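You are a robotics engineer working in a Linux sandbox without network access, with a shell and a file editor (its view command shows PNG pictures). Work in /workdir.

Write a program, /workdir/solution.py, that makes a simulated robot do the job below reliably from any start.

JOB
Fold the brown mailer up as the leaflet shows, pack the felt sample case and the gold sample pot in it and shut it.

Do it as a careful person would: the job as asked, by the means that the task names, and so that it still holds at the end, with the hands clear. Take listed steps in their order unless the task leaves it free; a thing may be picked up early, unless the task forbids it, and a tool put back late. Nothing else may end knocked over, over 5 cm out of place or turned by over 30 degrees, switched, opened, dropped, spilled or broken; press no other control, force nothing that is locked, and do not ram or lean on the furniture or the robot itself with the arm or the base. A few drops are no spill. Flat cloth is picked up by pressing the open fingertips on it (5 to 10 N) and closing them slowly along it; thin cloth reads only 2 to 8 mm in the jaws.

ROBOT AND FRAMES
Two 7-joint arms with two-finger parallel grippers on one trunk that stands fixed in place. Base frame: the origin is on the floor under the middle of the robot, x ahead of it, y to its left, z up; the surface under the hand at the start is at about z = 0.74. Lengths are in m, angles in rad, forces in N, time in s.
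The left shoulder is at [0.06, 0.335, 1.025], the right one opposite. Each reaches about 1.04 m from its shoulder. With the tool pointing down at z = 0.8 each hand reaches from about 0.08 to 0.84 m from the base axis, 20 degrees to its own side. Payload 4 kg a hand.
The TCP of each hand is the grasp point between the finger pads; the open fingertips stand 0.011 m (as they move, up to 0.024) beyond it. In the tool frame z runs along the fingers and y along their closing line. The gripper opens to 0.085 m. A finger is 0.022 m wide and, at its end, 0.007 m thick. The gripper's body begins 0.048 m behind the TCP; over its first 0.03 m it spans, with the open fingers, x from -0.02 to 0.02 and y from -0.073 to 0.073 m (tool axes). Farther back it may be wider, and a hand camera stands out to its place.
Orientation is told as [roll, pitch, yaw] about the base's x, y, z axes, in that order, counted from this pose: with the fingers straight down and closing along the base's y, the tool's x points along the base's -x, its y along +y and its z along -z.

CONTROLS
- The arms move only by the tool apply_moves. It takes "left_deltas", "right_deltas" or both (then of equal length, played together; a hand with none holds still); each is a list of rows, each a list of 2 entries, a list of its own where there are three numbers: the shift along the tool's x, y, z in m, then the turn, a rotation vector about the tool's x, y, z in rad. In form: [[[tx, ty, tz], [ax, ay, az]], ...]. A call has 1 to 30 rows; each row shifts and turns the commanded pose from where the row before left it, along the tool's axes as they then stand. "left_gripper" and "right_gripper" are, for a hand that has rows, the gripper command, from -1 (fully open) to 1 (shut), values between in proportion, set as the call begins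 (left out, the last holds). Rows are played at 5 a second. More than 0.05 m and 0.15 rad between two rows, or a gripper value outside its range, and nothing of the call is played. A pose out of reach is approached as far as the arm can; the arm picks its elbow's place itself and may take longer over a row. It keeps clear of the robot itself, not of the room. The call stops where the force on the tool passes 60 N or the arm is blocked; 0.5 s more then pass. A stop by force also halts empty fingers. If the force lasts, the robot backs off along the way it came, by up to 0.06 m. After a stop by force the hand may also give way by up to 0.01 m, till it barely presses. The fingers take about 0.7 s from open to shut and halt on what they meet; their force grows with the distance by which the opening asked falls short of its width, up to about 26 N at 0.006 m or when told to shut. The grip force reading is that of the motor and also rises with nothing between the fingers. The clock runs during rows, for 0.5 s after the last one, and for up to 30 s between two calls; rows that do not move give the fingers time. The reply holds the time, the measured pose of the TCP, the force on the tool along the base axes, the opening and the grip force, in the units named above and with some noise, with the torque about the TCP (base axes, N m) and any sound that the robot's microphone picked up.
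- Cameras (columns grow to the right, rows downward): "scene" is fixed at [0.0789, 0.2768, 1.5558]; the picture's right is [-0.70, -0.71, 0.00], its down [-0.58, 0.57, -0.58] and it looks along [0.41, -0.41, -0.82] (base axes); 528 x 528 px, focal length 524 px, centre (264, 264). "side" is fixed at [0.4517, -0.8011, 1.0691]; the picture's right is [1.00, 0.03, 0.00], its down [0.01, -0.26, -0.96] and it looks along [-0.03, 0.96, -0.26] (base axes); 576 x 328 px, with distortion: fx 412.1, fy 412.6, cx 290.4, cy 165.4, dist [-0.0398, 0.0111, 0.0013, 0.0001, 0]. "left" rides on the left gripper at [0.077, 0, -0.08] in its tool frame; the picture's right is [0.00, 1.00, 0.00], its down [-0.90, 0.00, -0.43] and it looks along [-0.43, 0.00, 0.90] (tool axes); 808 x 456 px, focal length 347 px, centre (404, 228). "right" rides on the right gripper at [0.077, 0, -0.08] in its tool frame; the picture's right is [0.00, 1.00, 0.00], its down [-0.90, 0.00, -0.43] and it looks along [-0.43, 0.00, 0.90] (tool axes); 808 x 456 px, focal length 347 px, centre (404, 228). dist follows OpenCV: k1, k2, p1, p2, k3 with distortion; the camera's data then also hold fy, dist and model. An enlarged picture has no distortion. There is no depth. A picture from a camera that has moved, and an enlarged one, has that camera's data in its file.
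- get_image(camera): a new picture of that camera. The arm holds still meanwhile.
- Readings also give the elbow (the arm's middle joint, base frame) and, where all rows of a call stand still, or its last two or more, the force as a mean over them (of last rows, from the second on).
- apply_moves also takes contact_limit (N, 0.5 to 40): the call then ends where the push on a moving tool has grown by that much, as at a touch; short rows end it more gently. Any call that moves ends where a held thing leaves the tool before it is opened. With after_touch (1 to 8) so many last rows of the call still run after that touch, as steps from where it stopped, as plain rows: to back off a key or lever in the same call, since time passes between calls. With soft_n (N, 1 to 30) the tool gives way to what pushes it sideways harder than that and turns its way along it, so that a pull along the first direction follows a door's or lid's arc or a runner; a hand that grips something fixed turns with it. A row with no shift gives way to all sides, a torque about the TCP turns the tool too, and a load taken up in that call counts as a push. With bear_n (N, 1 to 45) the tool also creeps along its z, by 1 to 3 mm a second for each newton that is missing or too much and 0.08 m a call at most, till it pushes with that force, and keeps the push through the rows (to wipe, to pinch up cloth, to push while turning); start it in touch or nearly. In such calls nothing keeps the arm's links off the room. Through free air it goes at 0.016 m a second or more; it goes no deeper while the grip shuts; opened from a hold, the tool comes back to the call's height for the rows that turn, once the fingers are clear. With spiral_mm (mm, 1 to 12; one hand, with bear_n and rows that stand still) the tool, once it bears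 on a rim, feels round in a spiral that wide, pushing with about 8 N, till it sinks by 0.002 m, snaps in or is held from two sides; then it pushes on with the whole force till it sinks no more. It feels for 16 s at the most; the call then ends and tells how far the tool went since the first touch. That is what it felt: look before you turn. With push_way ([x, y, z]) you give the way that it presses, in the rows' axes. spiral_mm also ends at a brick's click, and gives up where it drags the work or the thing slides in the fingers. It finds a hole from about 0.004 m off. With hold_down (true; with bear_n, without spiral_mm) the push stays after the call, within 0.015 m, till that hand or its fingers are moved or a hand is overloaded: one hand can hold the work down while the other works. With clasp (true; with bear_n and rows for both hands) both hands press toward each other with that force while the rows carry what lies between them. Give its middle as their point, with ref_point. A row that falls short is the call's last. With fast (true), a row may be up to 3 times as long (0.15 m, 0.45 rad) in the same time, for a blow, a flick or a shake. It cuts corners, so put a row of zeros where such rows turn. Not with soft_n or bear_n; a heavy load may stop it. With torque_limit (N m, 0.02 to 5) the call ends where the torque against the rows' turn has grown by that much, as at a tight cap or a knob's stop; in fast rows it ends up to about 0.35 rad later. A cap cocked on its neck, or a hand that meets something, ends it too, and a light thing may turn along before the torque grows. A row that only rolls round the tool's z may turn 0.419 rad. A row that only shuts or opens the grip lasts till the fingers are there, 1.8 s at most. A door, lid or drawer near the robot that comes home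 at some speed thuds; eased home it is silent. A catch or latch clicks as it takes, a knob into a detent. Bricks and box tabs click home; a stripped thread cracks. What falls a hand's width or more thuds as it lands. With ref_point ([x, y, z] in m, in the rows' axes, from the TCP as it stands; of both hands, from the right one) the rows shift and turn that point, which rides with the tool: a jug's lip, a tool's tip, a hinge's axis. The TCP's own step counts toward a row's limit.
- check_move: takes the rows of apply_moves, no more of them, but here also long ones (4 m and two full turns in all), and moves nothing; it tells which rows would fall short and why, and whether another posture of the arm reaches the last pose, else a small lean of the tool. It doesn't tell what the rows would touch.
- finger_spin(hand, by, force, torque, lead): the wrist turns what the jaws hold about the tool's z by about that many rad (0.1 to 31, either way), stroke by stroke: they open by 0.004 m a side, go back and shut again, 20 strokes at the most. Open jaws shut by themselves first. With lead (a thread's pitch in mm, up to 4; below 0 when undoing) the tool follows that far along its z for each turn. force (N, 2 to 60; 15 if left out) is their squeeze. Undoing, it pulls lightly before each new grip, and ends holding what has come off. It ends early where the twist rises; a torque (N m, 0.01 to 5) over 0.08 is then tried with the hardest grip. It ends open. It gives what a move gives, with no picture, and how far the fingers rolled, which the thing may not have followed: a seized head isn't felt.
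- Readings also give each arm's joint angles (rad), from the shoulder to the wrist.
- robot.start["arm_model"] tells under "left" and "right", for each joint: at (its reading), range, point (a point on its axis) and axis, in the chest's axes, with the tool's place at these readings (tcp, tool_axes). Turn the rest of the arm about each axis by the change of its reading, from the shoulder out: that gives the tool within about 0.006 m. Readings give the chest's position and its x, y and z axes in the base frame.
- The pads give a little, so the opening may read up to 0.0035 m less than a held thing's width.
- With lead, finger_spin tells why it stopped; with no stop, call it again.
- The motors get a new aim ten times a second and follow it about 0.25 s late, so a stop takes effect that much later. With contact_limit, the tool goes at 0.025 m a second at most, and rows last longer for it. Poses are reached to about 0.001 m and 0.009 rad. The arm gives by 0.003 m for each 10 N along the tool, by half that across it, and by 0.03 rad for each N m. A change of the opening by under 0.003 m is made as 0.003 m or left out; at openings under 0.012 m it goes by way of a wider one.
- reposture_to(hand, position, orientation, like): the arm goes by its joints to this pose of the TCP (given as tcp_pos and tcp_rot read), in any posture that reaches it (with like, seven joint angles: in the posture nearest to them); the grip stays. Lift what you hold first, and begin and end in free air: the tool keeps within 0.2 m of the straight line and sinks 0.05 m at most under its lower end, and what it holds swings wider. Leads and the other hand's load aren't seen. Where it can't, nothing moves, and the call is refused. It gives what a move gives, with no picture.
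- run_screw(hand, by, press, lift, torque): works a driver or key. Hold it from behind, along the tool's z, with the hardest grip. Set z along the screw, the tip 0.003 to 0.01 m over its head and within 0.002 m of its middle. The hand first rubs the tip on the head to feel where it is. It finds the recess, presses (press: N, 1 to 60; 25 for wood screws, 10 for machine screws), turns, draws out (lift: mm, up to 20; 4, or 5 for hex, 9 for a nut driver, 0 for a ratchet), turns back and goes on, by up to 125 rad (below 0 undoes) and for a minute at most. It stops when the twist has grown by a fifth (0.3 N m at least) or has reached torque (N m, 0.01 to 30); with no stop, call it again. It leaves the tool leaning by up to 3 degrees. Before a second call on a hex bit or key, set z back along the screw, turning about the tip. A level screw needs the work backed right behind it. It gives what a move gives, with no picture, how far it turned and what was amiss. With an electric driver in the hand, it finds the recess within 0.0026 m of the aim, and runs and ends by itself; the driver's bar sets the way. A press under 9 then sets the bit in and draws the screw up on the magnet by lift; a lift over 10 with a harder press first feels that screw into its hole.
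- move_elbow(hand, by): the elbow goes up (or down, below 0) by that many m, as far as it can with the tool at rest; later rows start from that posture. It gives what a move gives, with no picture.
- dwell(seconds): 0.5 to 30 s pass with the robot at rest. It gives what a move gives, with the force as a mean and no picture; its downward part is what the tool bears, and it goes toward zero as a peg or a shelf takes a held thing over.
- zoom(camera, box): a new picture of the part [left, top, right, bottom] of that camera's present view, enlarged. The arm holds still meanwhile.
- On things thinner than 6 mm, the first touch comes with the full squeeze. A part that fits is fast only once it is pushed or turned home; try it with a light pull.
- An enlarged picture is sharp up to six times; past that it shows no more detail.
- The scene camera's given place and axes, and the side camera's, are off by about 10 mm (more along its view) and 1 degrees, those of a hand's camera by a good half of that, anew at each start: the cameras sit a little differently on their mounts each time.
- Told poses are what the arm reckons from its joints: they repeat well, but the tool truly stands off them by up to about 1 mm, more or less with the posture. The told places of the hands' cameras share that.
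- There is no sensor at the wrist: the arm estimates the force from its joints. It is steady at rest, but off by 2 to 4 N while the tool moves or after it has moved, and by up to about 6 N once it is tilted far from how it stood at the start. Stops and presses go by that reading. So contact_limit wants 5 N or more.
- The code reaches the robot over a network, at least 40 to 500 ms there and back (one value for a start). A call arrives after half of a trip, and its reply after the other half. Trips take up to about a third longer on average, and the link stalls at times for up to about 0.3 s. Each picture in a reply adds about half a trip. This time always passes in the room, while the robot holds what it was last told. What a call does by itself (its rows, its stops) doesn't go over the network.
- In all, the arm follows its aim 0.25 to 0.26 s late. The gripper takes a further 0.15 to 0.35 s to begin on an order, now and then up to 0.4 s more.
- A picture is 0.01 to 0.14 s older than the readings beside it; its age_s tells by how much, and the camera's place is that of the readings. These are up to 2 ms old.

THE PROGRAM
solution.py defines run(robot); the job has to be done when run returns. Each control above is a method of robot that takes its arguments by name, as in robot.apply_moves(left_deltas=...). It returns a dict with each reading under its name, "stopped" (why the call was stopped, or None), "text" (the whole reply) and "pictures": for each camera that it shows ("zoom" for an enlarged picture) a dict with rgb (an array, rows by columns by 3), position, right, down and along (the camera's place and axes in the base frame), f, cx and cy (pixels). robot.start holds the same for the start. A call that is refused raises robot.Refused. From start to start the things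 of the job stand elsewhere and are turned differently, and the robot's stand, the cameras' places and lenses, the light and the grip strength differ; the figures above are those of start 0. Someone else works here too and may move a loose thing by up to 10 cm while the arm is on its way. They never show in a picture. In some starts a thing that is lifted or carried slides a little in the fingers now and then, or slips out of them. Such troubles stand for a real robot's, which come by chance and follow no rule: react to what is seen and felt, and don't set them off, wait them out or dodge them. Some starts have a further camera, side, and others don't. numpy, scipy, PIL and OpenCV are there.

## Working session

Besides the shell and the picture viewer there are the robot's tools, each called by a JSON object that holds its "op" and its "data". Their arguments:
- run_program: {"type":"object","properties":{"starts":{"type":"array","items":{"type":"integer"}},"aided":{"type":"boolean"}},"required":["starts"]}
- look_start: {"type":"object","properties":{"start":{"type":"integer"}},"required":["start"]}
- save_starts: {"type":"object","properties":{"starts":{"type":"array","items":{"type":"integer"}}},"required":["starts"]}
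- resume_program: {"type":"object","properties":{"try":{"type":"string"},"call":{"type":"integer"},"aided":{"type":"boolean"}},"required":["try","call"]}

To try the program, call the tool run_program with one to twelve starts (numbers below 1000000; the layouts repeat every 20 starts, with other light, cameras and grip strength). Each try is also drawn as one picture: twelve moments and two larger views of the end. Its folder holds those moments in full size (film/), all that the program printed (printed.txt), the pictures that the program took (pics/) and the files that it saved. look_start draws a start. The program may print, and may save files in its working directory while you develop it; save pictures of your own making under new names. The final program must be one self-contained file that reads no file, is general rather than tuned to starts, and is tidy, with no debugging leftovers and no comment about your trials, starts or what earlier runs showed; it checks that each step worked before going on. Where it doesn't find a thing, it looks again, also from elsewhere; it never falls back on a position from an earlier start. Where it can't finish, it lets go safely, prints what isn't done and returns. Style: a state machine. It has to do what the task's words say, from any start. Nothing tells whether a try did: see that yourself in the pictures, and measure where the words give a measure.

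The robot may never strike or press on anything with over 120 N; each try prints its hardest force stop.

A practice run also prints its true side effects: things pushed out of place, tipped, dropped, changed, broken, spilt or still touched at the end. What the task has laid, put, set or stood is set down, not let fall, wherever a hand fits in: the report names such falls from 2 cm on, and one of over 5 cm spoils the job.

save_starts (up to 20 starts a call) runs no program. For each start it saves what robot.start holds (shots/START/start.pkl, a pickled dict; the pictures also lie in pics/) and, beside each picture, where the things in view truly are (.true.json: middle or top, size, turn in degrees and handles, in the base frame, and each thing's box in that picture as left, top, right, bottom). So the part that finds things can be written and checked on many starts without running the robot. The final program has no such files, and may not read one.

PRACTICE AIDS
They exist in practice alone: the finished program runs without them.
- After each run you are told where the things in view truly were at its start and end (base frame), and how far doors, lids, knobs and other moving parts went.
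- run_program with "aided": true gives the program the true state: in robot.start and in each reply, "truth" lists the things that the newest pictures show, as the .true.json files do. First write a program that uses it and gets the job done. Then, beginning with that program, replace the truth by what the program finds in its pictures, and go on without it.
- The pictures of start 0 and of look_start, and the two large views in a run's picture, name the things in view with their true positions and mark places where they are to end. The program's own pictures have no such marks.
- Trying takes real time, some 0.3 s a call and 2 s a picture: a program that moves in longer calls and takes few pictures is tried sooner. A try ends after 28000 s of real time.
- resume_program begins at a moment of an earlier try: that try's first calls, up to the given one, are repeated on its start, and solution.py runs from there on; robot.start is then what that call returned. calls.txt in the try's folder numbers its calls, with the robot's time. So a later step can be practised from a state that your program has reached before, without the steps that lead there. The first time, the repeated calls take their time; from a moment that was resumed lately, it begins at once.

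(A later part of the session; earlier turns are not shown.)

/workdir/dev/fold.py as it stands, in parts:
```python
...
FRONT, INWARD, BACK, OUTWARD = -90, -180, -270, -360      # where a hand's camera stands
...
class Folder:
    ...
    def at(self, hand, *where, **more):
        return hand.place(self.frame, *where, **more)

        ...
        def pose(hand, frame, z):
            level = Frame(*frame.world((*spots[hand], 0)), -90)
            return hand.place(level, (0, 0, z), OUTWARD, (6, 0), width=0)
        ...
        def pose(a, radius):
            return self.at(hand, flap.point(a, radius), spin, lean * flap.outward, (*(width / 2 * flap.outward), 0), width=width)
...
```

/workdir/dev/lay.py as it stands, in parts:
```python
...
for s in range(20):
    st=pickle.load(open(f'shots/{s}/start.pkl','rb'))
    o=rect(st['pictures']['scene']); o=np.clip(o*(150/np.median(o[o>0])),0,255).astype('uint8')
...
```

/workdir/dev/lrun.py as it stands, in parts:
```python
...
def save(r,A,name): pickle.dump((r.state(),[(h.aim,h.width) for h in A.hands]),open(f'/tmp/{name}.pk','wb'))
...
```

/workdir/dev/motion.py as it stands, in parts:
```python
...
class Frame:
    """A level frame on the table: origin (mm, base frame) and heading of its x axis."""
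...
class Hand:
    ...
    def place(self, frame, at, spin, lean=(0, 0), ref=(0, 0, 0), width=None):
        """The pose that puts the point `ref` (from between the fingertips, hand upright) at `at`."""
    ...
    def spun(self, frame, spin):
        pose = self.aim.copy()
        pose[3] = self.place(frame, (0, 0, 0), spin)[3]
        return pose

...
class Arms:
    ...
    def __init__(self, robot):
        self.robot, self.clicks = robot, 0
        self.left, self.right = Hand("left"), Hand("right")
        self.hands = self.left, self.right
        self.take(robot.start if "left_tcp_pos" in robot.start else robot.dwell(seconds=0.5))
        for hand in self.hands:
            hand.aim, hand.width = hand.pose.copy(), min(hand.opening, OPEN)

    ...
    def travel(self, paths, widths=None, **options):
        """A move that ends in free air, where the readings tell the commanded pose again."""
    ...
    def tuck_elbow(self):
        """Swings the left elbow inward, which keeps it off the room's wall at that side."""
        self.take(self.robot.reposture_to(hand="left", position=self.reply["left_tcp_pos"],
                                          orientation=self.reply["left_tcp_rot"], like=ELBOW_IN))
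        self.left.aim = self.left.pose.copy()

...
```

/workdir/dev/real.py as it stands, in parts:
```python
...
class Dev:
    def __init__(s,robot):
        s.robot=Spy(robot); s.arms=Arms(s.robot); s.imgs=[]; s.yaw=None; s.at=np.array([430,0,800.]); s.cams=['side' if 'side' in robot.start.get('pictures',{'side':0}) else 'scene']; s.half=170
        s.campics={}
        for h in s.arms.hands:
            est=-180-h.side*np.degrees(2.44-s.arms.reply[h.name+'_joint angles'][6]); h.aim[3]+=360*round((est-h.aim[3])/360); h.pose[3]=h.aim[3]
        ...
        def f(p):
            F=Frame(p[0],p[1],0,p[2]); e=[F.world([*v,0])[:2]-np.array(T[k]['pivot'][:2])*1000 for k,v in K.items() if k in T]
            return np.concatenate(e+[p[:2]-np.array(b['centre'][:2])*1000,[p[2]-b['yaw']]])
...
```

{"op": "resume_program", "data": {"try": "032_start14", "call": 211, "aided": true}}

```text
start 14: the program ran to its end; ended at 549 s after 156 calls; force stops 0; side effects: none; picture: runs/035_start14/film.png
truly, at the start (base frame, m): brown mailer middle [0.466, -0.018, 0.741], turned -97.0 degrees; felt sample case middle [0.491, 0.345, 0.748], turned 49.0 degrees; brown mailer inside top [0.47, -0.018, 0.743], turned -97.0 degrees; gold sample pot middle [0.426, -0.306, 0.748], turned 153.0 degrees; brown mailer left inner wall middle [0.488, 0.169, 0.741], turned to 0.0 degrees (shut 90.0, open 0.0); brown mailer left wall top middle [0.484, 0.137, 0.741], turned to 0.0 degrees (shut 90.0, open 0.0); brown mailer left outer wall middle [0.481, 0.105, 0.741], turned to -0.0 degrees (shut 90.0, open 0.0); brown mailer left back ear middle [0.564, 0.087, 0.741], turned to 0.0 degrees (shut 90.0, open 0.0); brown mailer left front ear middle [0.396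, 0.106, 0.741], turned to -0.0 degrees (shut 90.0, open 0.0); brown mailer left lid wing middle [0.649, 0.066, 0.741], turned to 0.0 degrees (shut 90.0, open 0.0); brown mailer right inner wall middle [0.445, -0.205, 0.741], turned to 0.0 degrees (shut 90.0, open 0.0); brown mailer right wall top middle [0.448, -0.172, 0.741], turned to 0.0 degrees (shut 90.0, open 0.0); brown mailer back wall middle [0.552, -0.028, 0.741], turned to -0.0 degrees (shut 90.0, open 0.0); brown mailer right outer wall middle [0.452, -0.14, 0.741], turned to -0.0 degrees (shut 90.0, open 0.0); brown mailer right back ear middle [0.537, -0.141, 0.741], turned to 0.0 degrees (shut 90.0, open 0.0); brown mailer front wall middle [0.381, -0.008, 0.741], turned to 0.0 degrees (shut 90.0, open 0.0)
truly, at the end (base frame, m): brown mailer middle [0.458, -0.065, 0.741], turned -88.0 degrees; felt sample case middle [0.459, -0.037, 0.751], turned 22.0 degrees; brown mailer inside top [0.462, -0.064, 0.743], turned -88.0 degrees; gold sample pot middle [0.46, -0.103, 0.751], turned 156.0 degrees; brown mailer back wall middle [0.513, -0.063, 0.771], turned to 91.3 degrees (shut 90.0, open 0.0); brown mailer lid middle [0.458, -0.065, 0.803], turned to 86.0 degrees (shut 90.0, open 0.0); brown mailer left back ear middle [0.486, 0.026, 0.769], turned to 89.5 degrees (shut 90.0, open 0.0); brown mailer left lid wing middle [0.454, 0.017, 0.782], turned to 91.9 degrees (shut 90.0, open 0.0); brown mailer left wall top middle [0.455, 0.026, 0.801], turned to 86.9 degrees (shut 90.0, open 0.0); brown mailer tuck flap middle [0.404, -0.066, 0.78], turned to 93.4 degrees (shut 90.0, open 0.0); brown mailer left inner wall middle [0.455, 0.022, 0.772], turned to 92.4 degrees (shut 90.0, open 0.0); brown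 mailer left outer wall middle [0.455, 0.029, 0.771], turned to 89.5 degrees (shut 90.0, open 0.0); brown mailer front wall middle [0.401, -0.066, 0.771], turned to 89.1 degrees (shut 90.0, open 0.0); brown mailer right back ear middle [0.491, -0.154, 0.769], turned to 89.5 degrees (shut 90.0, open 0.0); brown mailer right wall top middle [0.46, -0.155, 0.801], turned to 78.2 degrees (shut 90.0, open 0.0); brown mailer left front ear middle [0.423, 0.025, 0.77], turned to 89.5 degrees (shut 90.0, open 0.0)
truly, parts that move: brown mailer left inner wall turns from 90 (shut) to 0 (open) degrees: 0 at the start, -12.7 to 109.9 on the way, 92.4 at the end; brown mailer left wall top turns from 90 (shut) to 0 (open) degrees: 0 at the start, -3.5 to 98.5 on the way, 86.9 at the end; brown mailer left outer wall turns from 90 (shut) to 0 (open) degrees: -0 at the start, -0.1 to 90.4 on the way, 89.5 at the end; brown mailer left back ear turns from 90 (shut) to 0 (open) degrees: 0 at the start, 0 to 90 on the way, 89.5 at the end; brown mailer left front ear turns from 90 (shut) to 0 (open) degrees: -0 at the start, -0 to 90 on the way, 89.5 at the end; brown mailer left lid wing turns from 90 (shut) to 0 (open) degrees: 0 at the start, -0.4 to 172 on the way, 91.9 at the end; brown mailer right inner wall turns from 90 (shut) to 0 (open) degrees: 0 at the start, 0 to 100.9 on the way, 100.9 at the end; brown mailer right wall top turns from 90 (shut) to 0 (open) degrees: 0 at the start, 0 to 80.9 on the way, 78.2 at the end
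61, -0.064, 0.741] -91.0 0 back91 front90 lbe90 lfe90 lin92 lwing92 lout90 ltop87 lid2 rbe90 rwing92 tuck64 L[0,2,1]w0e[1,-1,0] R[1,-2,1]w62e[1,1,1] E166
closing   #131 t524 [0.46, -0.065, 0.741] -91.0 0 back91 front90 lbe90 lfe90 lin92 lwing92 lout90 ltop87 lid19 rbe90 rwing92 tuck69 L[0,2,1]w0e[1,-1,0] R[1,-2,2]w62e[0,0,1] E166
closing   #133 t526 [0.46, -0.065, 0.741] -91.0 0 back91 front90 lbe90 lfe90 lin92 lwing92 lout90 ltop87 lid30 rbe90 rwing92 tuck75 L[0,2,1]w0e[1,-1,0] R[-3,-1,3]w62e[0,1,1] E166
closing   #135 t527 [0.468, -0.065, 0.741] -91.0 0 back91 front90 lbe90 lfe90 lin92 lwing92 lout90 ltop87 lid44 rwing92 rtop78 tuck84 L[3,2,1]w0e[1,-1,0] R[-4,-2,3]w62e[0,1,1] E166
closing   #137 t529 [0.469, -0.065, 0.741] -90.0 0 back91 front90 lbe90 lfe90 lin92 lwing92 lout90 ltop87 lid52 rwing92 rtop78 tuck99 L[3,2,1]w0e[2,-1,0] R[-6,-2,4]w63e[-2,1,1] E167
bent      #140 t531 [0.47, -0.066, 0.741] -89.0 0 back91 front90 lbe90 lfe90 lin92 lwing92 lout90 ltop87 lid52 rwing92 rtop78 tuck108 L[4,2,1]w0e[2,-1,1] R[-4,-1,5]w63e[-3,1,1] E167
closing   #142 t532 [0.47, -0.067, 0.741] -89.0 0 back91 front90 lbe90 lfe90 lin92 lwing92 lout90 ltop87 lid59 rwing92 rtop78 tuck109 L[4,3,1]w0e[2,-1,1] R[-4,0,2]w63e[-2,1,1] E167
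closing   #144 t533 [0.47, -0.067, 0.741] -89.0 0 back91 front90 lbe90 lfe90 lin92 lwing92 lout90 ltop87 lid68 rwing92 rtop78 tuck108 L[4,3,1]w0e[2,-1,1] R[-4,0,3]w63e[-2,1,1] E167
closing   #146 t535 [0.47, -0.067, 0.741] -89.0 0 back91 front90 lbe90 lfe90 lin92 lwing92 lout90 ltop87 lid73 rwing92 rtop78 tuck106 L[4,3,1]w0e[2,-1,1] R[-6,-1,3]w62e[-2,0,1] E167
opened    #148 t536 [0.461, -0.065, 0.741] -89.0 0 back91 front89 lbe90 lfe90 lin92 lwing92 lout90 ltop87 lid75 rwing92 rtop78 tuck101 L[0,3,1]w0e[0,-1,0] R[-1,-2,1]w85e[0,0,0] E166
pressed   #150 t538 [0.46, -0.064, 0.741] -88.0 0 back91 front89 lbe90 lfe90 lin92 lwing92 lout90 ltop87 lid86 rwing92 rtop78 tuck94 L[-1,3,0]w0e[0,-1,0] R[1,-1,4]w85e[4,1,3] E166
easing    #152 t540 [0.458, -0.065, 0.741] -88.0 0 back91 front89 lbe90 lfe90 lin92 lwing92 lout90 ltop87 lid86 rwing92 rtop78 tuck93 L[-1,3,1]w0e[0,-1,0] R[0,-1,-2]w85e[1,1,1] E166
let go    #154 t543 [0.458, -0.065, 0.741] -88.0 0 back91 front89 lbe90 lfe90 lin92 lwing92 lout90 ltop87 lid86 rbe90 rtop78 tuck93 L[0,2,0]w0e[0,-1,0] R[0,0,-2]w85e[1,1,0] E166
later     #156 t543 [0.458, -0.065, 0.741] -88.0 0 back91 front89 lbe90 lfe90 lin92 lwing92 lout90 ltop87 lid86 rbe90 rtop78 tuck93 L[0,2,0]w0e[0,-1,0] R[0,0,-2]w85e[1,1,0] E166
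```

View /workdir/runs/035_start14/film.png

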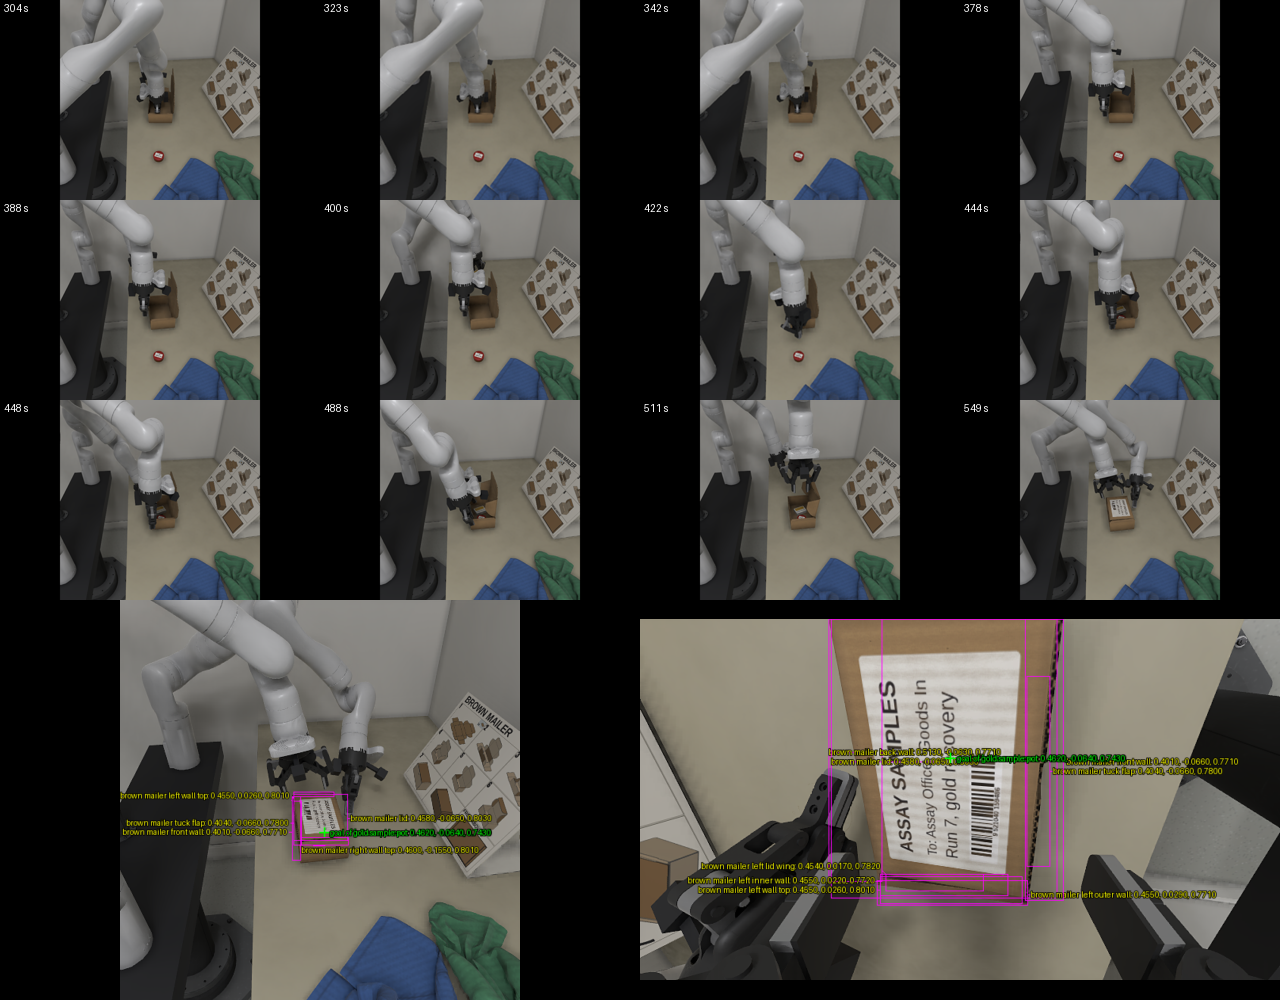

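```bash
cd /workdir; cat runs/035_start14/printed.txt | cut -c1-220 | head -40; tail -5 runs/035_start14/calls.txt
```

```text
frame [469.5 -16.3 -97.3]
  # 11 stopped in row 6 (left hand): the held thing left the tool; the commanded pose is now the measured one
  # 32 heard: click, click
frame [470.5 -16.2 -97.1]
frame [465. -55. -90.]
held True 41.9
picked    #57 t400 [0.465, -0.055, 0.741] -90.0 0 back89 front89 lfe90 ltop89 rbe90 rfe90 rin99 rout90 rtop81 tuck4 L[1,0,0]w42e[0,0,0] R[1,-2,-1]w0e[0,0,-1] E272
frame [464.7 -55.  -89.9]
above     #60 t404 [0.465, -0.055, 0.741] -90.0 0 back89 front89 lbe90 lfe90 lin91 lout90 ltop89 rin99 rtop81 tuck4 L[0,1,1]w42e[-1,-1,0] R[1,-2,-1]w0e[0,0,-1] E98
down      #63 t408 [0.465, -0.055, 0.741] -90.0 0 back89 front89 lbe90 lfe90 lin91 lout90 ltop89 rfe90 rin99 rout90 rtop81 L[1,1,2]w42e[0,0,0] R[1,-2,-1]w0e[0,0,0] E75
packed    #66 t413 [0.465, -0.055, 0.741] -90.0 0 lbe90 lfe90 lin91 lout90 ltop89 rfe90 rin99 rout90 rtop81 L[1,1,0]w51e[0,0,0] R[1,-2,-1]w0e[0,0,0] E191
held True 43.6
picked    #72 t427 [0.465, -0.055, 0.741] -90.0 0 lbe90 lfe90 lin91 lout90 ltop89 rbe90 rfe90 rin99 rout90 rtop81 L[1,1,2]w51e[0,0,-1] R[-1,-2,-2]w44e[0,0,0] E127
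frame [465. -55. -90.]
above     #75 t431 [0.465, -0.055, 0.741] -90.0 0 back89 front89 lin91 ltop89 rbe90 rfe90 rin99 rout90 rtop81 tuck4 L[1,1,2]w51e[0,0,-1] R[0,-3,-2]w44e[0,0,-1] E125
down      #78 t434 [0.465, -0.055, 0.741] -90.0 0 back89 front89 lfe90 lin91 lout90 rbe90 rfe90 rin99 rout90 rtop81 L[1,1,2]w51e[0,0,0] R[0,-1,1]w44e[0,0,0] E125
packed    #81 t439 [0.464, -0.055, 0.741] -90.0 0 lfe90 lin91 lout90 ltop89 rbe90 rfe90 rin99 rout90 rtop81 L[1,1,2]w51e[0,0,0] R[-1,-2,0]w52e[0,0,0] E125
{'felt sample case': ([0.464, -0.028, 0.751], 20.0), 'gold sample pot': ([0.464, -0.093, 0.751], 153.0)}
frame [463.7 -55.3 -90.3]
frame [463.7 -55.  -90.1]
behind    #88 t451 [0.464, -0.055, 0.742] -90.0 0 back89 front89 lbe90 lfe90 lin92 lout90 ltop89 rbe90 rtop81 L[1,0,0]w10e[0,0,0] R[-1,-2,1]w0e[0,1,0] E125
flat      #90 t455 [0.469, -0.053, 0.743] -88.0 1 front89 lbe90 lfe90 lin92 lout90 ltop89 lid-14 rbe90 rin99 rwing172 rtop80 tuck4 L[4,2,1]w10e[2,1,0] R[-4,-2,-2]w0e[-2,1,0] E34
wing      #92 t458 [0.464, -0.055, 0.742] -90.0 0 back89 front89 lbe90 lfe90 lin92 lout90 ltop89 rfe90 rwing92 rtop80 L[1,1,1]w10e[0,0,0] R[-1,0,-1]w0e[0,1,0] E37
frame [463.6 -54.5 -89.7]
behind    #99 t472 [0.464, -0.055, 0.742] -90.0 0 back89 front90 lbe90 ltop88 rbe90 rfe90 rin100 rwing92 rout90 rtop80 L[1,2,0]w0e[1,-1,0] R[-1,-2,-1]w10e[0,1,0] E160
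flat      #101 t476 [0.469, -0.056, 0.743] -92.0 1 front90 lbe90 lwing172 ltop88 lid-14 rbe90 rfe90 rin101 rwing92 rout90 rtop80 tuck4 L[-4,1,1]w0e[-2,-1,-1] R[2,-3,0]w10e[2,0,0] E131
wing      #103 t479 [0.465, -0.055, 0.742] -90.0 0 back89 front90 lfe90 lwing92 ltop88 rbe90 rfe90 rin101 rwing92 rout90 rtop80 L[0,1,0]w0e[1,-1,0] R[-1,-1,1]w10e[0,1,0] E216
frame [464.7 -55.  -90.1]
pinched   #112 t495 [0.466, -0.055, 0.742] -90.0 0 back89 front90 lbe90 lfe90 lin93 lwing92 lout90 ltop88 rwing92 rtop78 tuck9 L[1,1,1]w10e[1,0,0] R[-2,-1,-2]w3e[0,1,0] E216
tuck      #114 t499 [0.466, -0.054, 0.742] -89.0 0 back85 front90 lbe90 lfe90 lin93 lwing92 lout90 ltop88 lid-25 rwing92 rtop78 tuck94 L[4,-1,2]w10e[1,0,0] R[0,-3,6]w3e[-1,2,4] E32
tuck rest #118 t506 [0.465, -0.055, 0.742] -90.0 0 back89 front90 lbe90 lfe90 lin93 lwing92 lout90 ltop88 lid-8 rin101 rwing92 tuck45 L[2,0,0]w10e[0,-1,0] R[-1,-3,1]w40e[1,0,0] E33
frame [465.6 -55.3 -89.6]
stop      #124 t516 [0.461, -0.064, 0.741] -91.0 0 back89 front90 lbe90 lfe90 lin92 lwing92 lout90 ltop87 lid-7 rbe90 rwing92 tuck45 L[0,3,1]w0e[1,-1,0] R[-1,-2,-1]w40e[1,0,0] E166
closing   #127 t520 [0.461, -0.064, 0.741] -91.0 0 back90 front90 lbe90 lfe90 lin92 lwing92 lout90 ltop87 lid-6 rbe90 rwing92 tuck46 L[0,2,1]w0e[1,-1,0] R[2,-2,0]w62e[1,0,0] E166
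closing   #129 t522 [0.461, -0.064, 0.741] -91.0 0 back91 front90 lbe90 lfe90 lin92 lwing92 lout90 ltop87 lid2 rbe90 rwing92 tuck64 L[0,2,1]w0e[1,-1,0] R[1,-2,1]w62e[1,1,1] E166
closing   #131 t524 [0.46, -0.065, 0.741] -91.0 0 back91 front90 lbe90 lfe90 lin92 lwing92 lout90 ltop87 lid19 rbe90 rwing92 tuck69 L[0,2,1]w0e[1,-1,0] R[1,-2,2]w62e[0,0,1] E166
closing   #133 t526 [0.46, -0.065, 0.741] -91.0 0 back91 front90 lbe90 lfe90 lin92 lwing92 lout90 ltop87 lid30 rbe90 rwing92 tuck75 L[0,2,1]w0e[1,-1,0] R[-3,-1,3]w62e[0,1,1] E166
closing   #135 t527 [0.468, -0.065, 0.741] -91.0 0 back91 front90 lbe90 lfe90 lin92 lwing92 lout90 ltop87 lid44 rwing92 rtop78 tuck84 L[3,2,1]w0e[1,-1,0] R[-4,-2,3]w62e[0,1,1] E166
closing   #137 t529 [0.469, -0.065, 0.741] -90.0 0 back91 front90 lbe90 lfe90 lin92 lwing92 lout90 ltop87 lid52 rwing92 rtop78 tuck99 L[3,2,1]w0e[2,-1,0] R[-6,-2,4]w63e[-2,1,1] E167
bent      #140 t531 [0.47, -0.066, 0.741] -89.0 0 back91 front90 lbe90 lfe90 lin92 lwing92 lout90 ltop87 lid52 rwing92 rtop78 tuck108 L[4,2,1]w0e[2,-1,1] R[-4,-1,5]w63e[-3,1,1] E167
363 540.5 s zoom
364 542.8 s apply_moves
365 543.0 s zoom
366 548.8 s dwell
367 548.9 s zoom
```

```bash
cd /workdir && python3 - <<'E'
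import pickle,numpy as np,cv2
from PIL import Image
ims=[]
for s in range(20):
    S=pickle.load(open(f'shots/{s}/start.pkl','rb'))
    P=S['pictures']; 
    print(s,S['left_tcp_pos'],S['right_tcp_pos'],S['left_tcp_rot'],{k:(p['rgb'].shape[:2],round(p['f']),'D' if 'dist' in p else '') for k,p in P.items()})
    im=cv2.resize(P['left']['rgb'],(384,216),interpolation=cv2.INTER_AREA); cv2.putText(im,str(s),(5,20),0,.7,(255,0,0),2); ims.append(im)
Image.fromarray(np.vstack([np.hstack(ims[i:i+4]) for i in range(0,20,4)])).save('t.png')
print({k:v for k,v in P['left'].items() if k!='rgb'})
E
```

```text
0 [0.5196, 0.1595, 1.0008] [0.4359, -0.3245, 1.0511] [0.002, -0.002, 0.002] {'scene': ((528, 528), 524, ''), 'right': ((456, 808), 347, ''), 'left': ((456, 808), 347, ''), 'side': ((328, 576), 412, 'D')}
1 [0.4944, 0.2259, 1.0656] [0.4928, -0.2294, 0.9902] [0.0, 0.0, 0.0] {'scene': ((528, 528), 595, ''), 'right': ((456, 808), 347, ''), 'left': ((456, 808), 347, ''), 'side': ((328, 576), 425, 'D')}
2 [0.4164, 0.1958, 1.0742] [0.5294, -0.1224, 1.0259] [0.0, 0.0, 0.002] {'scene': ((528, 528), 725, ''), 'right': ((456, 808), 347, ''), 'left': ((456, 808), 347, ''), 'side': ((328, 576), 425, 'D')}
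3 [0.4892, 0.2369, 1.0601] [0.5172, -0.1666, 1.0124] [0.002, -0.002, 0.002] {'scene': ((528, 528), 725, ''), 'right': ((456, 808), 347, ''), 'left': ((456, 808), 347, ''), 'side': ((328, 576), 425, 'D')}
4 [0.4938, 0.2271, 1.0177] [0.4658, -0.2803, 1.0111] [0.0, 0.002, 0.002] {'scene': ((528, 528), 473, ''), 'right': ((456, 808), 347, ''), 'left': ((456, 808), 347, ''), 'side': ((328, 576), 425, 'D')}
5 [0.4723, 0.3298, 1.0333] [0.4564, -0.0511, 1.0041] [0.0, -0.002, 0.0] {'scene': ((528, 528), 543, ''), 'right': ((456, 808), 347, ''), 'left': ((456, 808), 347, ''), 'side': ((328, 576), 425, 'D')}
6 [0.4315, 0.1589, 1.0797] [0.4524, -0.3008, 1.0491] [0.0, 0.0, 0.002] {'scene': ((528, 528), 551, ''), 'right': ((456, 808), 347, ''), 'left': ((456, 808), 347, ''), 'side': ((328, 576), 425, 'D')}
7 [0.5077, 0.1932, 0.9945] [0.4758, -0.2626, 1.0328] [0.002, 0.0, 0.0] {'scene': ((528, 528), 539, ''), 'right': ((456, 808), 347, ''), 'left': ((456, 808), 347, ''), 'side': ((328, 576), 425, 'D')}
8 [0.526, 0.1364, 0.9989] [0.4768, -0.261, 1.08] [0.0, 0.0, 0.003] {'scene': ((528, 528), 546, ''), 'right': ((456, 808), 347, ''), 'left': ((456, 808), 347, ''), 'side': ((328, 576), 425, 'D')}
9 [0.5054, 0.1991, 1.0087] [0.4477, -0.1034, 1.0602] [0.0, 0.0, 0.0] {'scene': ((528, 528), 490, ''), 'right': ((456, 808), 347, ''), 'left': ((456, 808), 347, ''), 'side': ((328, 576), 425, 'D')}
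10 [0.5111, 0.1854, 1.0443] [0.4356, -0.1458, 1.0749] [0.0, 0.0, 0.0] {'scene': ((528, 528), 527, ''), 'right': ((456, 808), 347, ''), 'left': ((456, 808), 347, ''), 'side': ((328, 576), 425, 'D')}
11 [0.5508, 0.3004, 0.989] [0.5043, -0.2025, 1.0049] [0.0, -0.002, 0.002] {'scene': ((528, 528), 654, ''), 'right': ((456, 808), 347, ''), 'left': ((456, 808), 347, ''), 'side': ((328, 576), 425, 'D')}
12 [0.4314, 0.1606, 1.0707] [0.4821, -0.2524, 1.0561] [-0.002, -0.002, 0.0] {'scene': ((528, 528), 725, ''), 'right': ((456, 808), 347, ''), 'left': ((456, 808), 347, ''), 'side': ((328, 576), 425, 'D')}
13 [0.4742, 0.265, 1.0175] [0.4444, -0.1168, 1.0614] [0.0, 0.0, 0.002] {'scene': ((528, 528), 643, ''), 'right': ((456, 808), 347, ''), 'left': ((456, 808), 347, ''), 'side': ((328, 576), 425, 'D')}
14 [0.5127, 0.1816, 0.9808] [0.4895, -0.2367, 1.0484] [0.0, -0.002, 0.0] {'scene': ((528, 528), 475, ''), 'right': ((456, 808), 347, ''), 'left': ((456, 808), 347, ''), 'side': ((328, 576), 425, 'D')}
15 [0.5015, 0.2096, 1.046] [0.4849, -0.2457, 1.016] [0.0, 0.0, 0.0] {'scene': ((528, 528), 508, ''), 'right': ((456, 808), 347, ''), 'left': ((456, 808), 347, ''), 'side': ((328, 576), 425, 'D')}
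16 [0.4414, 0.1291, 1.0427] [0.4762, -0.2623, 1.0538] [0.0, 0.0, 0.001] {'scene': ((528, 528), 725, ''), 'right': ((456, 808), 347, ''), 'left': ((456, 808), 347, ''), 'side': ((328, 576), 425, 'D')}
17 [0.4463, 0.1074, 1.0809] [0.4898, -0.2356, 1.0269] [0.0, 0.002, 0.0] {'scene': ((528, 528), 725, ''), 'right': ((456, 808), 347, ''), 'left': ((456, 808), 347, ''), 'side': ((328, 576), 425, 'D')}
18 [0.5083, 0.1923, 1.0445] [0.4279, -0.1673, 1.0709] [0.0, 0.0, 0.002] {'scene': ((528, 528), 725, ''), 'right': ((456, 808), 347, ''), 'left': ((456, 808), 347, ''), 'side': ((328, 576), 425, 'D')}
19 [0.4896, 0.3017, 1.0005] [0.526, -0.1381, 1.0191] [0.0, 0.0, 0.002] {'scene': ((528, 528), 514, ''), 'right': ((456, 808), 347, ''), 'left': ((456, 808), 347, ''), 'side': ((328, 576), 425, 'D')}
{'position': array([0.4143, 0.3012, 1.0767]), 'right': array([-0.0019,  1.    , -0.    ]), 'down': array([0.9028, 0.0017, 0.4301]), 'along': array([ 4.301e-01,  7.000e-04, -9.028e-01]), 'f': 347.3, 'cx': 404.0, 'cy': 228.0, 'age_s': 0.044}
```

View /workdir/t.png

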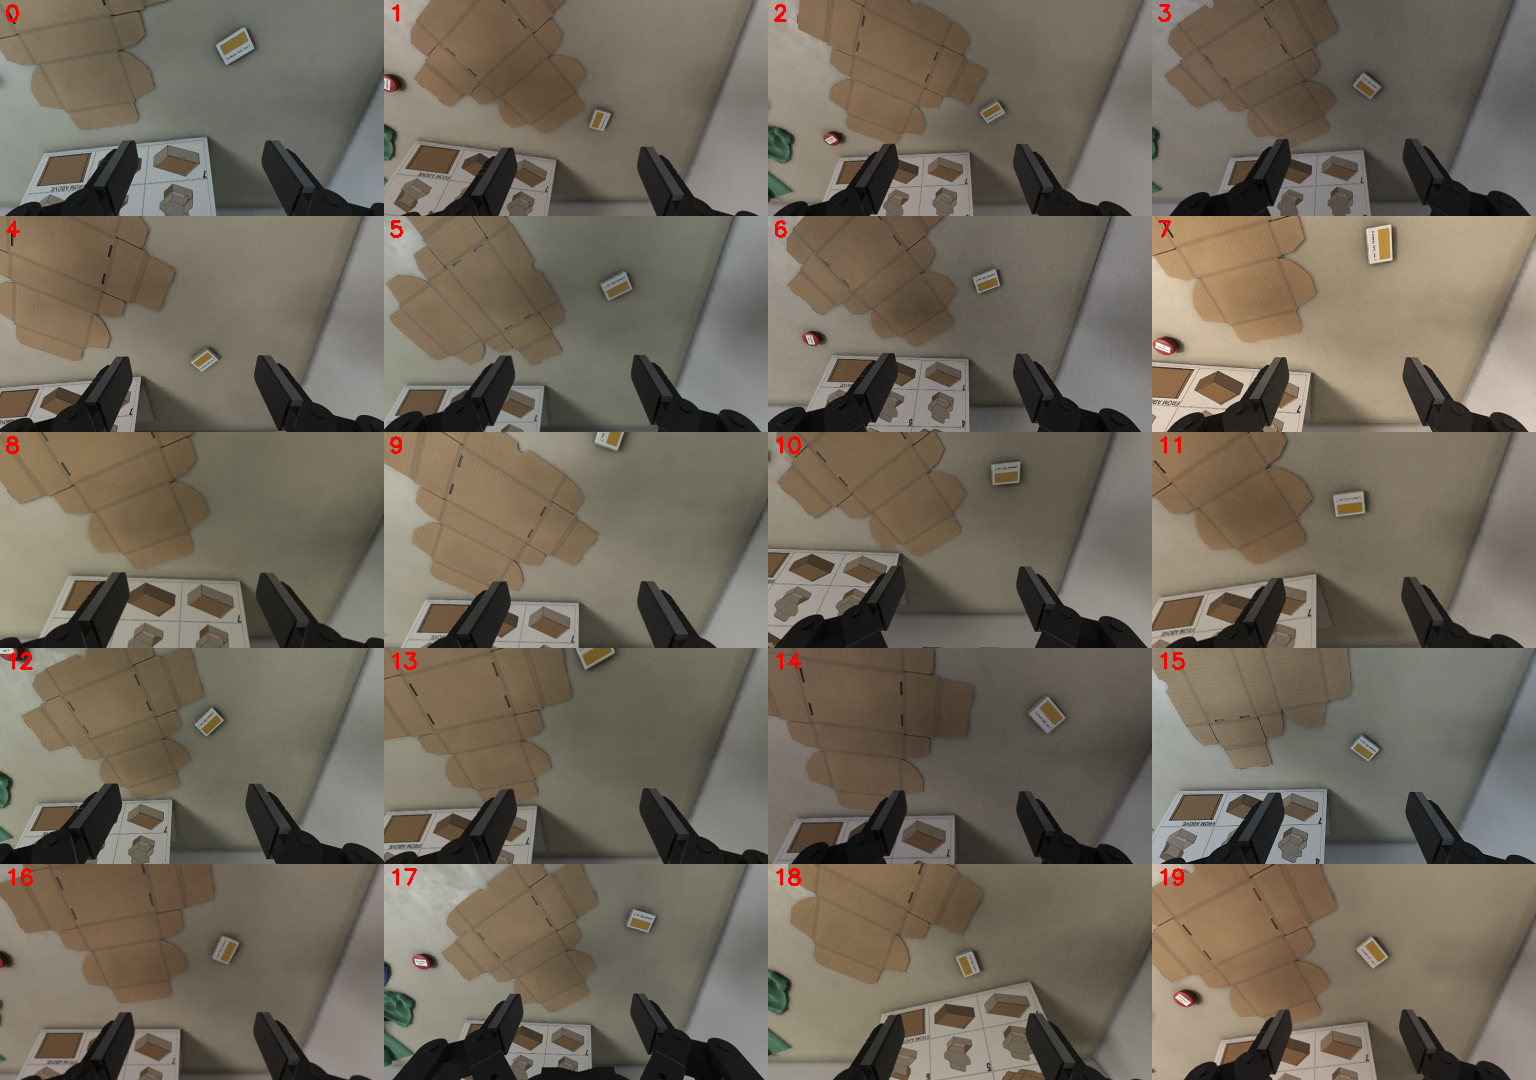

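```bash
cd /workdir && python3 - <<'E'
import pickle,numpy as np,cv2
from PIL import Image
ims=[]
for s in range(20):
    S=pickle.load(open(f'shots/{s}/start.pkl','rb'))
    p=S['pictures']['right']; a=cv2.GaussianBlur(p['rgb'].astype('f4'),(0,0),1.0); l=np.log(a+4)
    c=l[...,0]-0.5*(l[...,1]+l[...,2]); 
    ok=l.mean(2)>np.log(40); h,e=np.histogram(c[ok],np.arange(-.3,.8,.01)); h=cv2.GaussianBlur(h.astype('f4'),(0,0),1.5).ravel(); pk=[(round(e[i],2),int(h[i]/100)) for i in range(1,len(h)-1) if h[i]>h[i-1] and h[i]>=h[i+1] and h[i]>1500]
    tcp=np.array(S['right_tcp_pos']); print(s,pk,((p['position']-tcp)*1000).round(),p['along'].round(2))
    m=e[h.argmax()]
    im=cv2.applyColorMap(np.clip((c-np.median(c[ok]))*400+110,0,255).astype('uint8'),cv2.COLORMAP_TURBO)[...,::-1]
    im=cv2.resize(im,(384,216),interpolation=cv2.INTER_AREA); cv2.putText(im,str(s),(5,20),0,.7,(255,255,255),2); ims.append(im)
Image.fromarray(np.vstack([np.hstack(ims[i:i+4]) for i in range(0,20,4)])).save('t.png')
E
cat dev/geo.py | head -40 | cut -c1-200; sed -n 8,26p dev/lsim.py | cut -c1-330
```

```text
0 [(np.float64(-0.26), 28), (np.float64(0.15), 184), (np.float64(0.36), 169)] [-77.   0.  79.] [ 0.43 -0.   -0.9 ]
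1 [(np.float64(0.08), 216), (np.float64(0.29), 177)] [-76.  -0.  79.] [ 0.43  0.   -0.9 ]
2 [(np.float64(0.03), 144), (np.float64(0.08), 207), (np.float64(0.28), 159)] [-77.  -1.  79.] [ 0.43  0.   -0.9 ]
3 [(np.float64(0.12), 207), (np.float64(0.32), 199)] [-77.  -0.  79.] [ 0.43  0.   -0.9 ]
4 [(np.float64(0.08), 211), (np.float64(0.3), 171)] [-77.   0.  79.] [ 0.43  0.   -0.9 ]
5 [(np.float64(0.06), 248), (np.float64(0.26), 196)] [-76.   1.  79.] [ 0.43 -0.   -0.9 ]
6 [(np.float64(-0.01), 216), (np.float64(0.2), 172)] [-76.   0.  79.] [ 0.43  0.   -0.9 ]
7 [(np.float64(0.11), 225), (np.float64(0.32), 132)] [-77.  -0.  79.] [ 0.43  0.   -0.9 ]
8 [(np.float64(0.1), 203), (np.float64(0.31), 156)] [-77.   0.  79.] [ 0.43  0.   -0.9 ]
9 [(np.float64(0.12), 274), (np.float64(0.32), 144)] [-76.  -0.  79.] [ 0.43  0.   -0.9 ]
10 [(np.float64(0.02), 152), (np.float64(0.06), 247), (np.float64(0.26), 170)] [-77.   0.  79.] [ 0.43  0.   -0.9 ]
11 [(np.float64(0.13), 233), (np.float64(0.34), 170)] [-77.   1.  79.] [ 0.43  0.   -0.9 ]
12 [(np.float64(-0.28), 35), (np.float64(0.15), 198), (np.float64(0.35), 170)] [-77.   0.  78.] [ 0.43 -0.   -0.9 ]
13 [(np.float64(-0.28), 23), (np.float64(0.16), 238), (np.float64(0.36), 173)] [-76.   0.  79.] [ 0.43  0.   -0.9 ]
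14 [(np.float64(0.13), 201), (np.float64(0.33), 194)] [-77.  -0.  79.] [ 0.43 -0.   -0.9 ]
15 [(np.float64(0.06), 231), (np.float64(0.27), 155)] [-78.  -0.  79.] [ 0.43  0.   -0.9 ]
16 [(np.float64(0.14), 230), (np.float64(0.34), 147)] [-78.   0.  79.] [ 0.43 -0.   -0.9 ]
17 [(np.float64(-0.28), 18), (np.float64(0.1), 239), (np.float64(0.3), 191)] [-78.  -0.  79.] [ 0.43 -0.   -0.9 ]
18 [(np.float64(0.13), 189), (np.float64(0.33), 157)] [-76.  -1.  79.] [ 0.43  0.   -0.9 ]
19 [(np.float64(-0.26), 31), (np.float64(0.16), 172), (np.float64(0.37), 151)] [-71.   0.  67.] [ 0.43  0.   -0.9 ]
import json,glob,numpy as np,collections
from scipy.optimize import least_squares
S=[]
for s in range(20):
    th={}
    for f in glob.glob(f'shots/{s}/pics/*.true.json'):
        for t in json.load(open(f))['things']: th[t['name'].replace('brown mailer ','')]=t
    S.append(th)
keys=sorted({(n,k) for th in S for n,t in th.items() if 'pivot' in t for k in('pivot','centre','handles') if k in t})
poses=[np.array([*th['brown mailer']['centre'][:2],np.radians(th['brown mailer']['yaw'])]) for th in S]
def get(th,n,k):
    v=th[n][k]; return np.array(v[0] if k=='handles' else v)[:2]
for it in range(10):
    M={}
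    for n,k in keys:
        L=[]
        for th,p in zip(S,poses):
            if n in th:
                d=get(th,n,k)-p[:2]; c,s=np.cos(p[2]),np.sin(p[2]); L.append([c*d[0]+s*d[1],-s*d[0]+c*d[1]])
        M[n,k]=(np.mean(L,0),np.std(L,0),len(L))
    for i,th in enumerate(S):
        def f(p):
            c,s=np.cos(p[2]),np.sin(p[2]); R=np.array([[c,-s],[s,c]])
            return np.concatenate([p[:2]+R@M[n,k][0]-get(th,n,k) for n,k in keys if n in th]+[p[:2]-th['brown mailer']['centre'][:2]])
        poses[i]=least_squares(f,poses[i]).x
for k,v in M.items(): print(k,np.round(v[0]*1000,1),np.round(v[1]*1000,1),v[2])
np.save('dev/true_poses.npy',np.array(poses))
names=collections.Counter(n for th in S for n in th); print(names)
def mx(p): return [(-x,y) for x,y in p]
def my(p): return [(x,-y) for x,y in p]
def rect(x0,x1,y0,y1): return [(x0,y0),(x1,y0),(x1,y1),(x0,y1)]
EAR=[(90,59.5),(138,59.5),(141.5,62.5),(141.5,96.3),(117.5,110.6),(90,112.8)]
WING=[(82.1,118),(88,118),(100,123),(117,139),(133,163),(133,200),(82.1,218.5)]
TUCK=[(-80,225),(80,225),(80,258),(74,272),(60,277.5),(-60,277.5),(-74,272),(-80,258)]
# name: parent, pivot, axis, outline, crease length
P={'front':('base',(0,-56.5),(-1,0),rect(-90,90,-115.1,-56.5),180),
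   'back':('base',(0,56.5),(1,0),rect(-90,90,56.5,115.7),180),
   'lid':('back',(0,115.7),(1,0),rect(-83.5,83.5,115.7,225),167),
   'tuck':('lid',(0,225),(1,0),TUCK,160)}
for s,f,k in(('r',lambda p:p,1),('l',mx,-1)):
    P[s+'fe']=('front',(90*k,0),(0,-k),f(my(EAR)),54); P[s+'be']=('back',(90*k,0),(0,-k),f(EAR),54)
    P[s+'wing']=('lid',(82.1*k,0),(0,-k),f(WING),100)
    P[s+'out']=('base',(93.2*k,0),(0,-k),f(rect(93.2,152.3,-57.3,57.3)),113)
    P[s+'top']=(s+'out',(152.3*k,0),(0,-k),f(rect(152.3,159.1,-53,53)),106)
    P[s+'in']=(s+'top',(159.1*k,0),(0,-k),f([(159.1,-53),(216.3,-52),(216.3,52),(159.1,53)]),106)
NAMES=list(P)
def v(a): return ' '.join(f'{x/1000:.6f}' for x in np.ravel(a))
```

View /workdir/t.png

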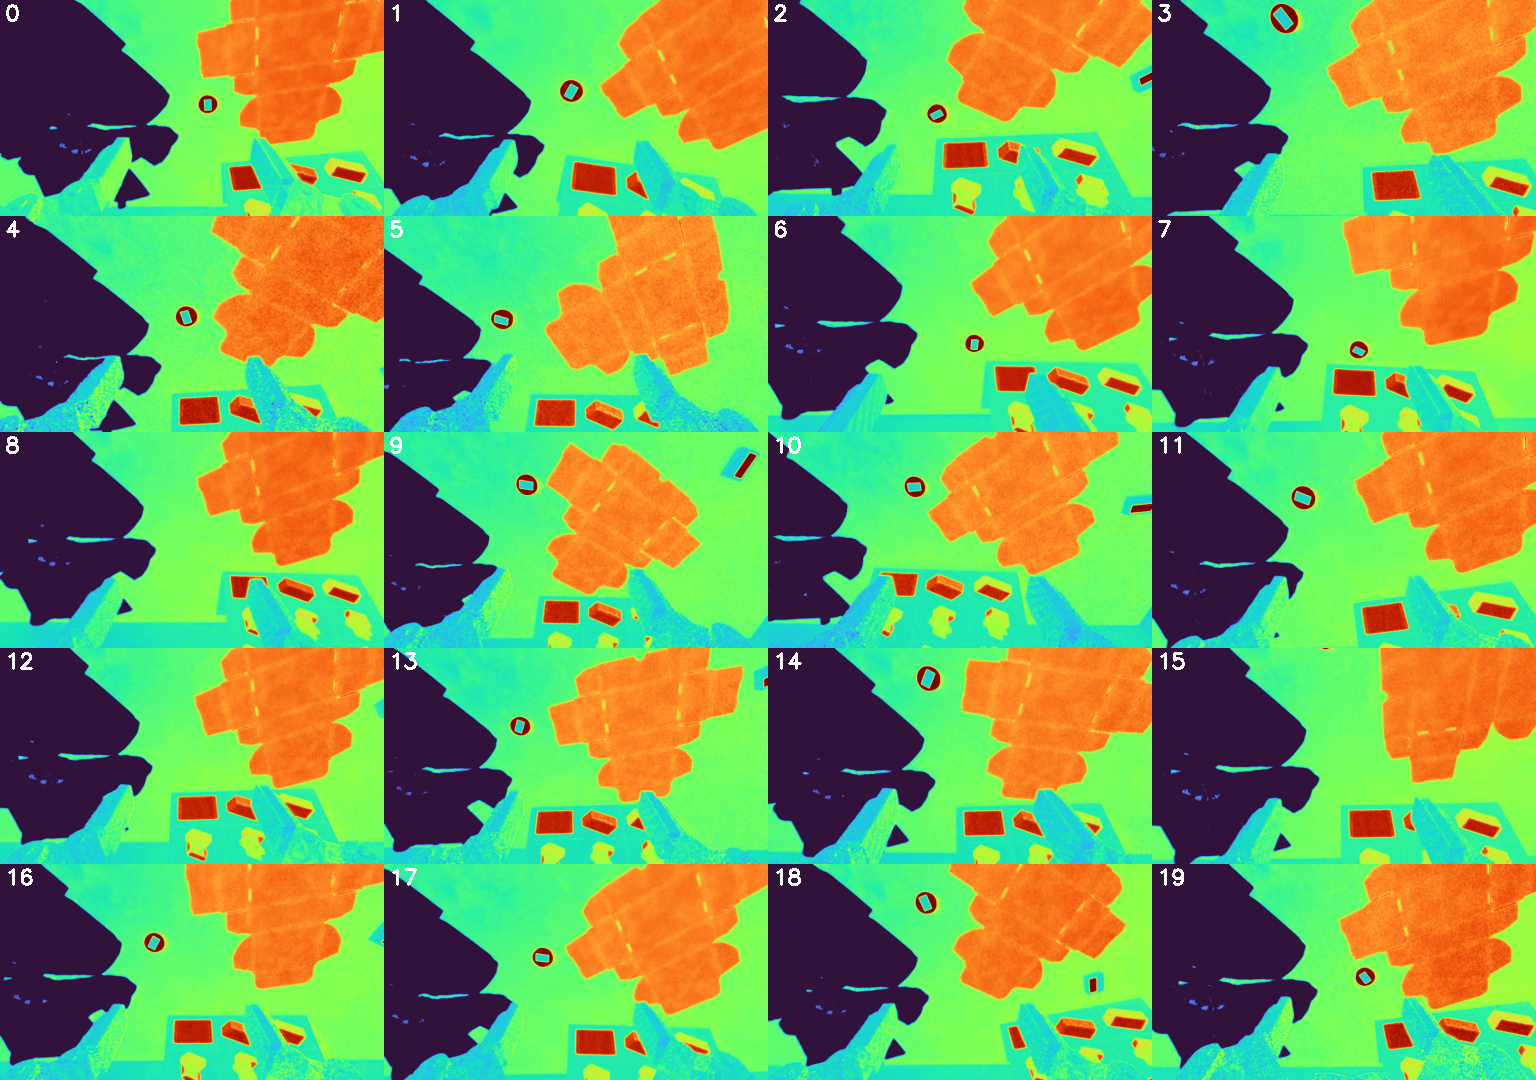

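```bash
cd /workdir && cat > dev/t3.py <<'E'
import pickle
def trial(d,f,A,L,R):
    D=[]
    def snap(tag,hands=(L,R)):
        for h in hands:
            q=d.robot.get_image(camera=h.name); D.append((tag,h.name,q['pictures'][h.name],q.get('truth'),h.pose.copy(),h.width))
        print(tag,'E',round(d.robot.elb)); d.robot.elb=0
    for h in(L,R): D.append(('start',h.name,d.robot.start['pictures'][h.name],d.robot.start.get('truth'),h.pose.copy(),h.width))
    T={t['name']:t for t in d.robot.start['truth']}; b=T['brown mailer']['centre']
    f.frame=Frame(430,np.clip(b[1]*1000,-30,60),740,-90)
    for tag,spin,at,lean in(('front',FRONT,(150,-20,250),(10,-5)),('back',BACK,(165,20,250),(15,-12)),('out',OUTWARD,(180,30,250),(0,0))):
        A.travel({h:f.at(h,at,spin,lean) for h in(L,R)}); snap(tag)
    for tag,h,k in(('case',L,'felt sample case'),('pot',R,'gold sample pot')):
        for x in D:
            for t in x[3]:
                if t['name']==k: c=t['centre']
        F=Frame(c[0]*1000,c[1]*1000,740,-90)
        A.travel({h:h.spun(F,INWARD)}); A.travel({h:h.place(F,(0,0,110),INWARD,(0,0))}); snap(tag,[h]); A.travel({h:f.at(h,(230,0,250),INWARD)})
    pickle.dump(D,open('views.pkl','wb'))
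E
cat dev/motion.py dev/fold.py dev/seq.py dev/real.py dev/t3.py > solution.py
```

```text
(no output)
```

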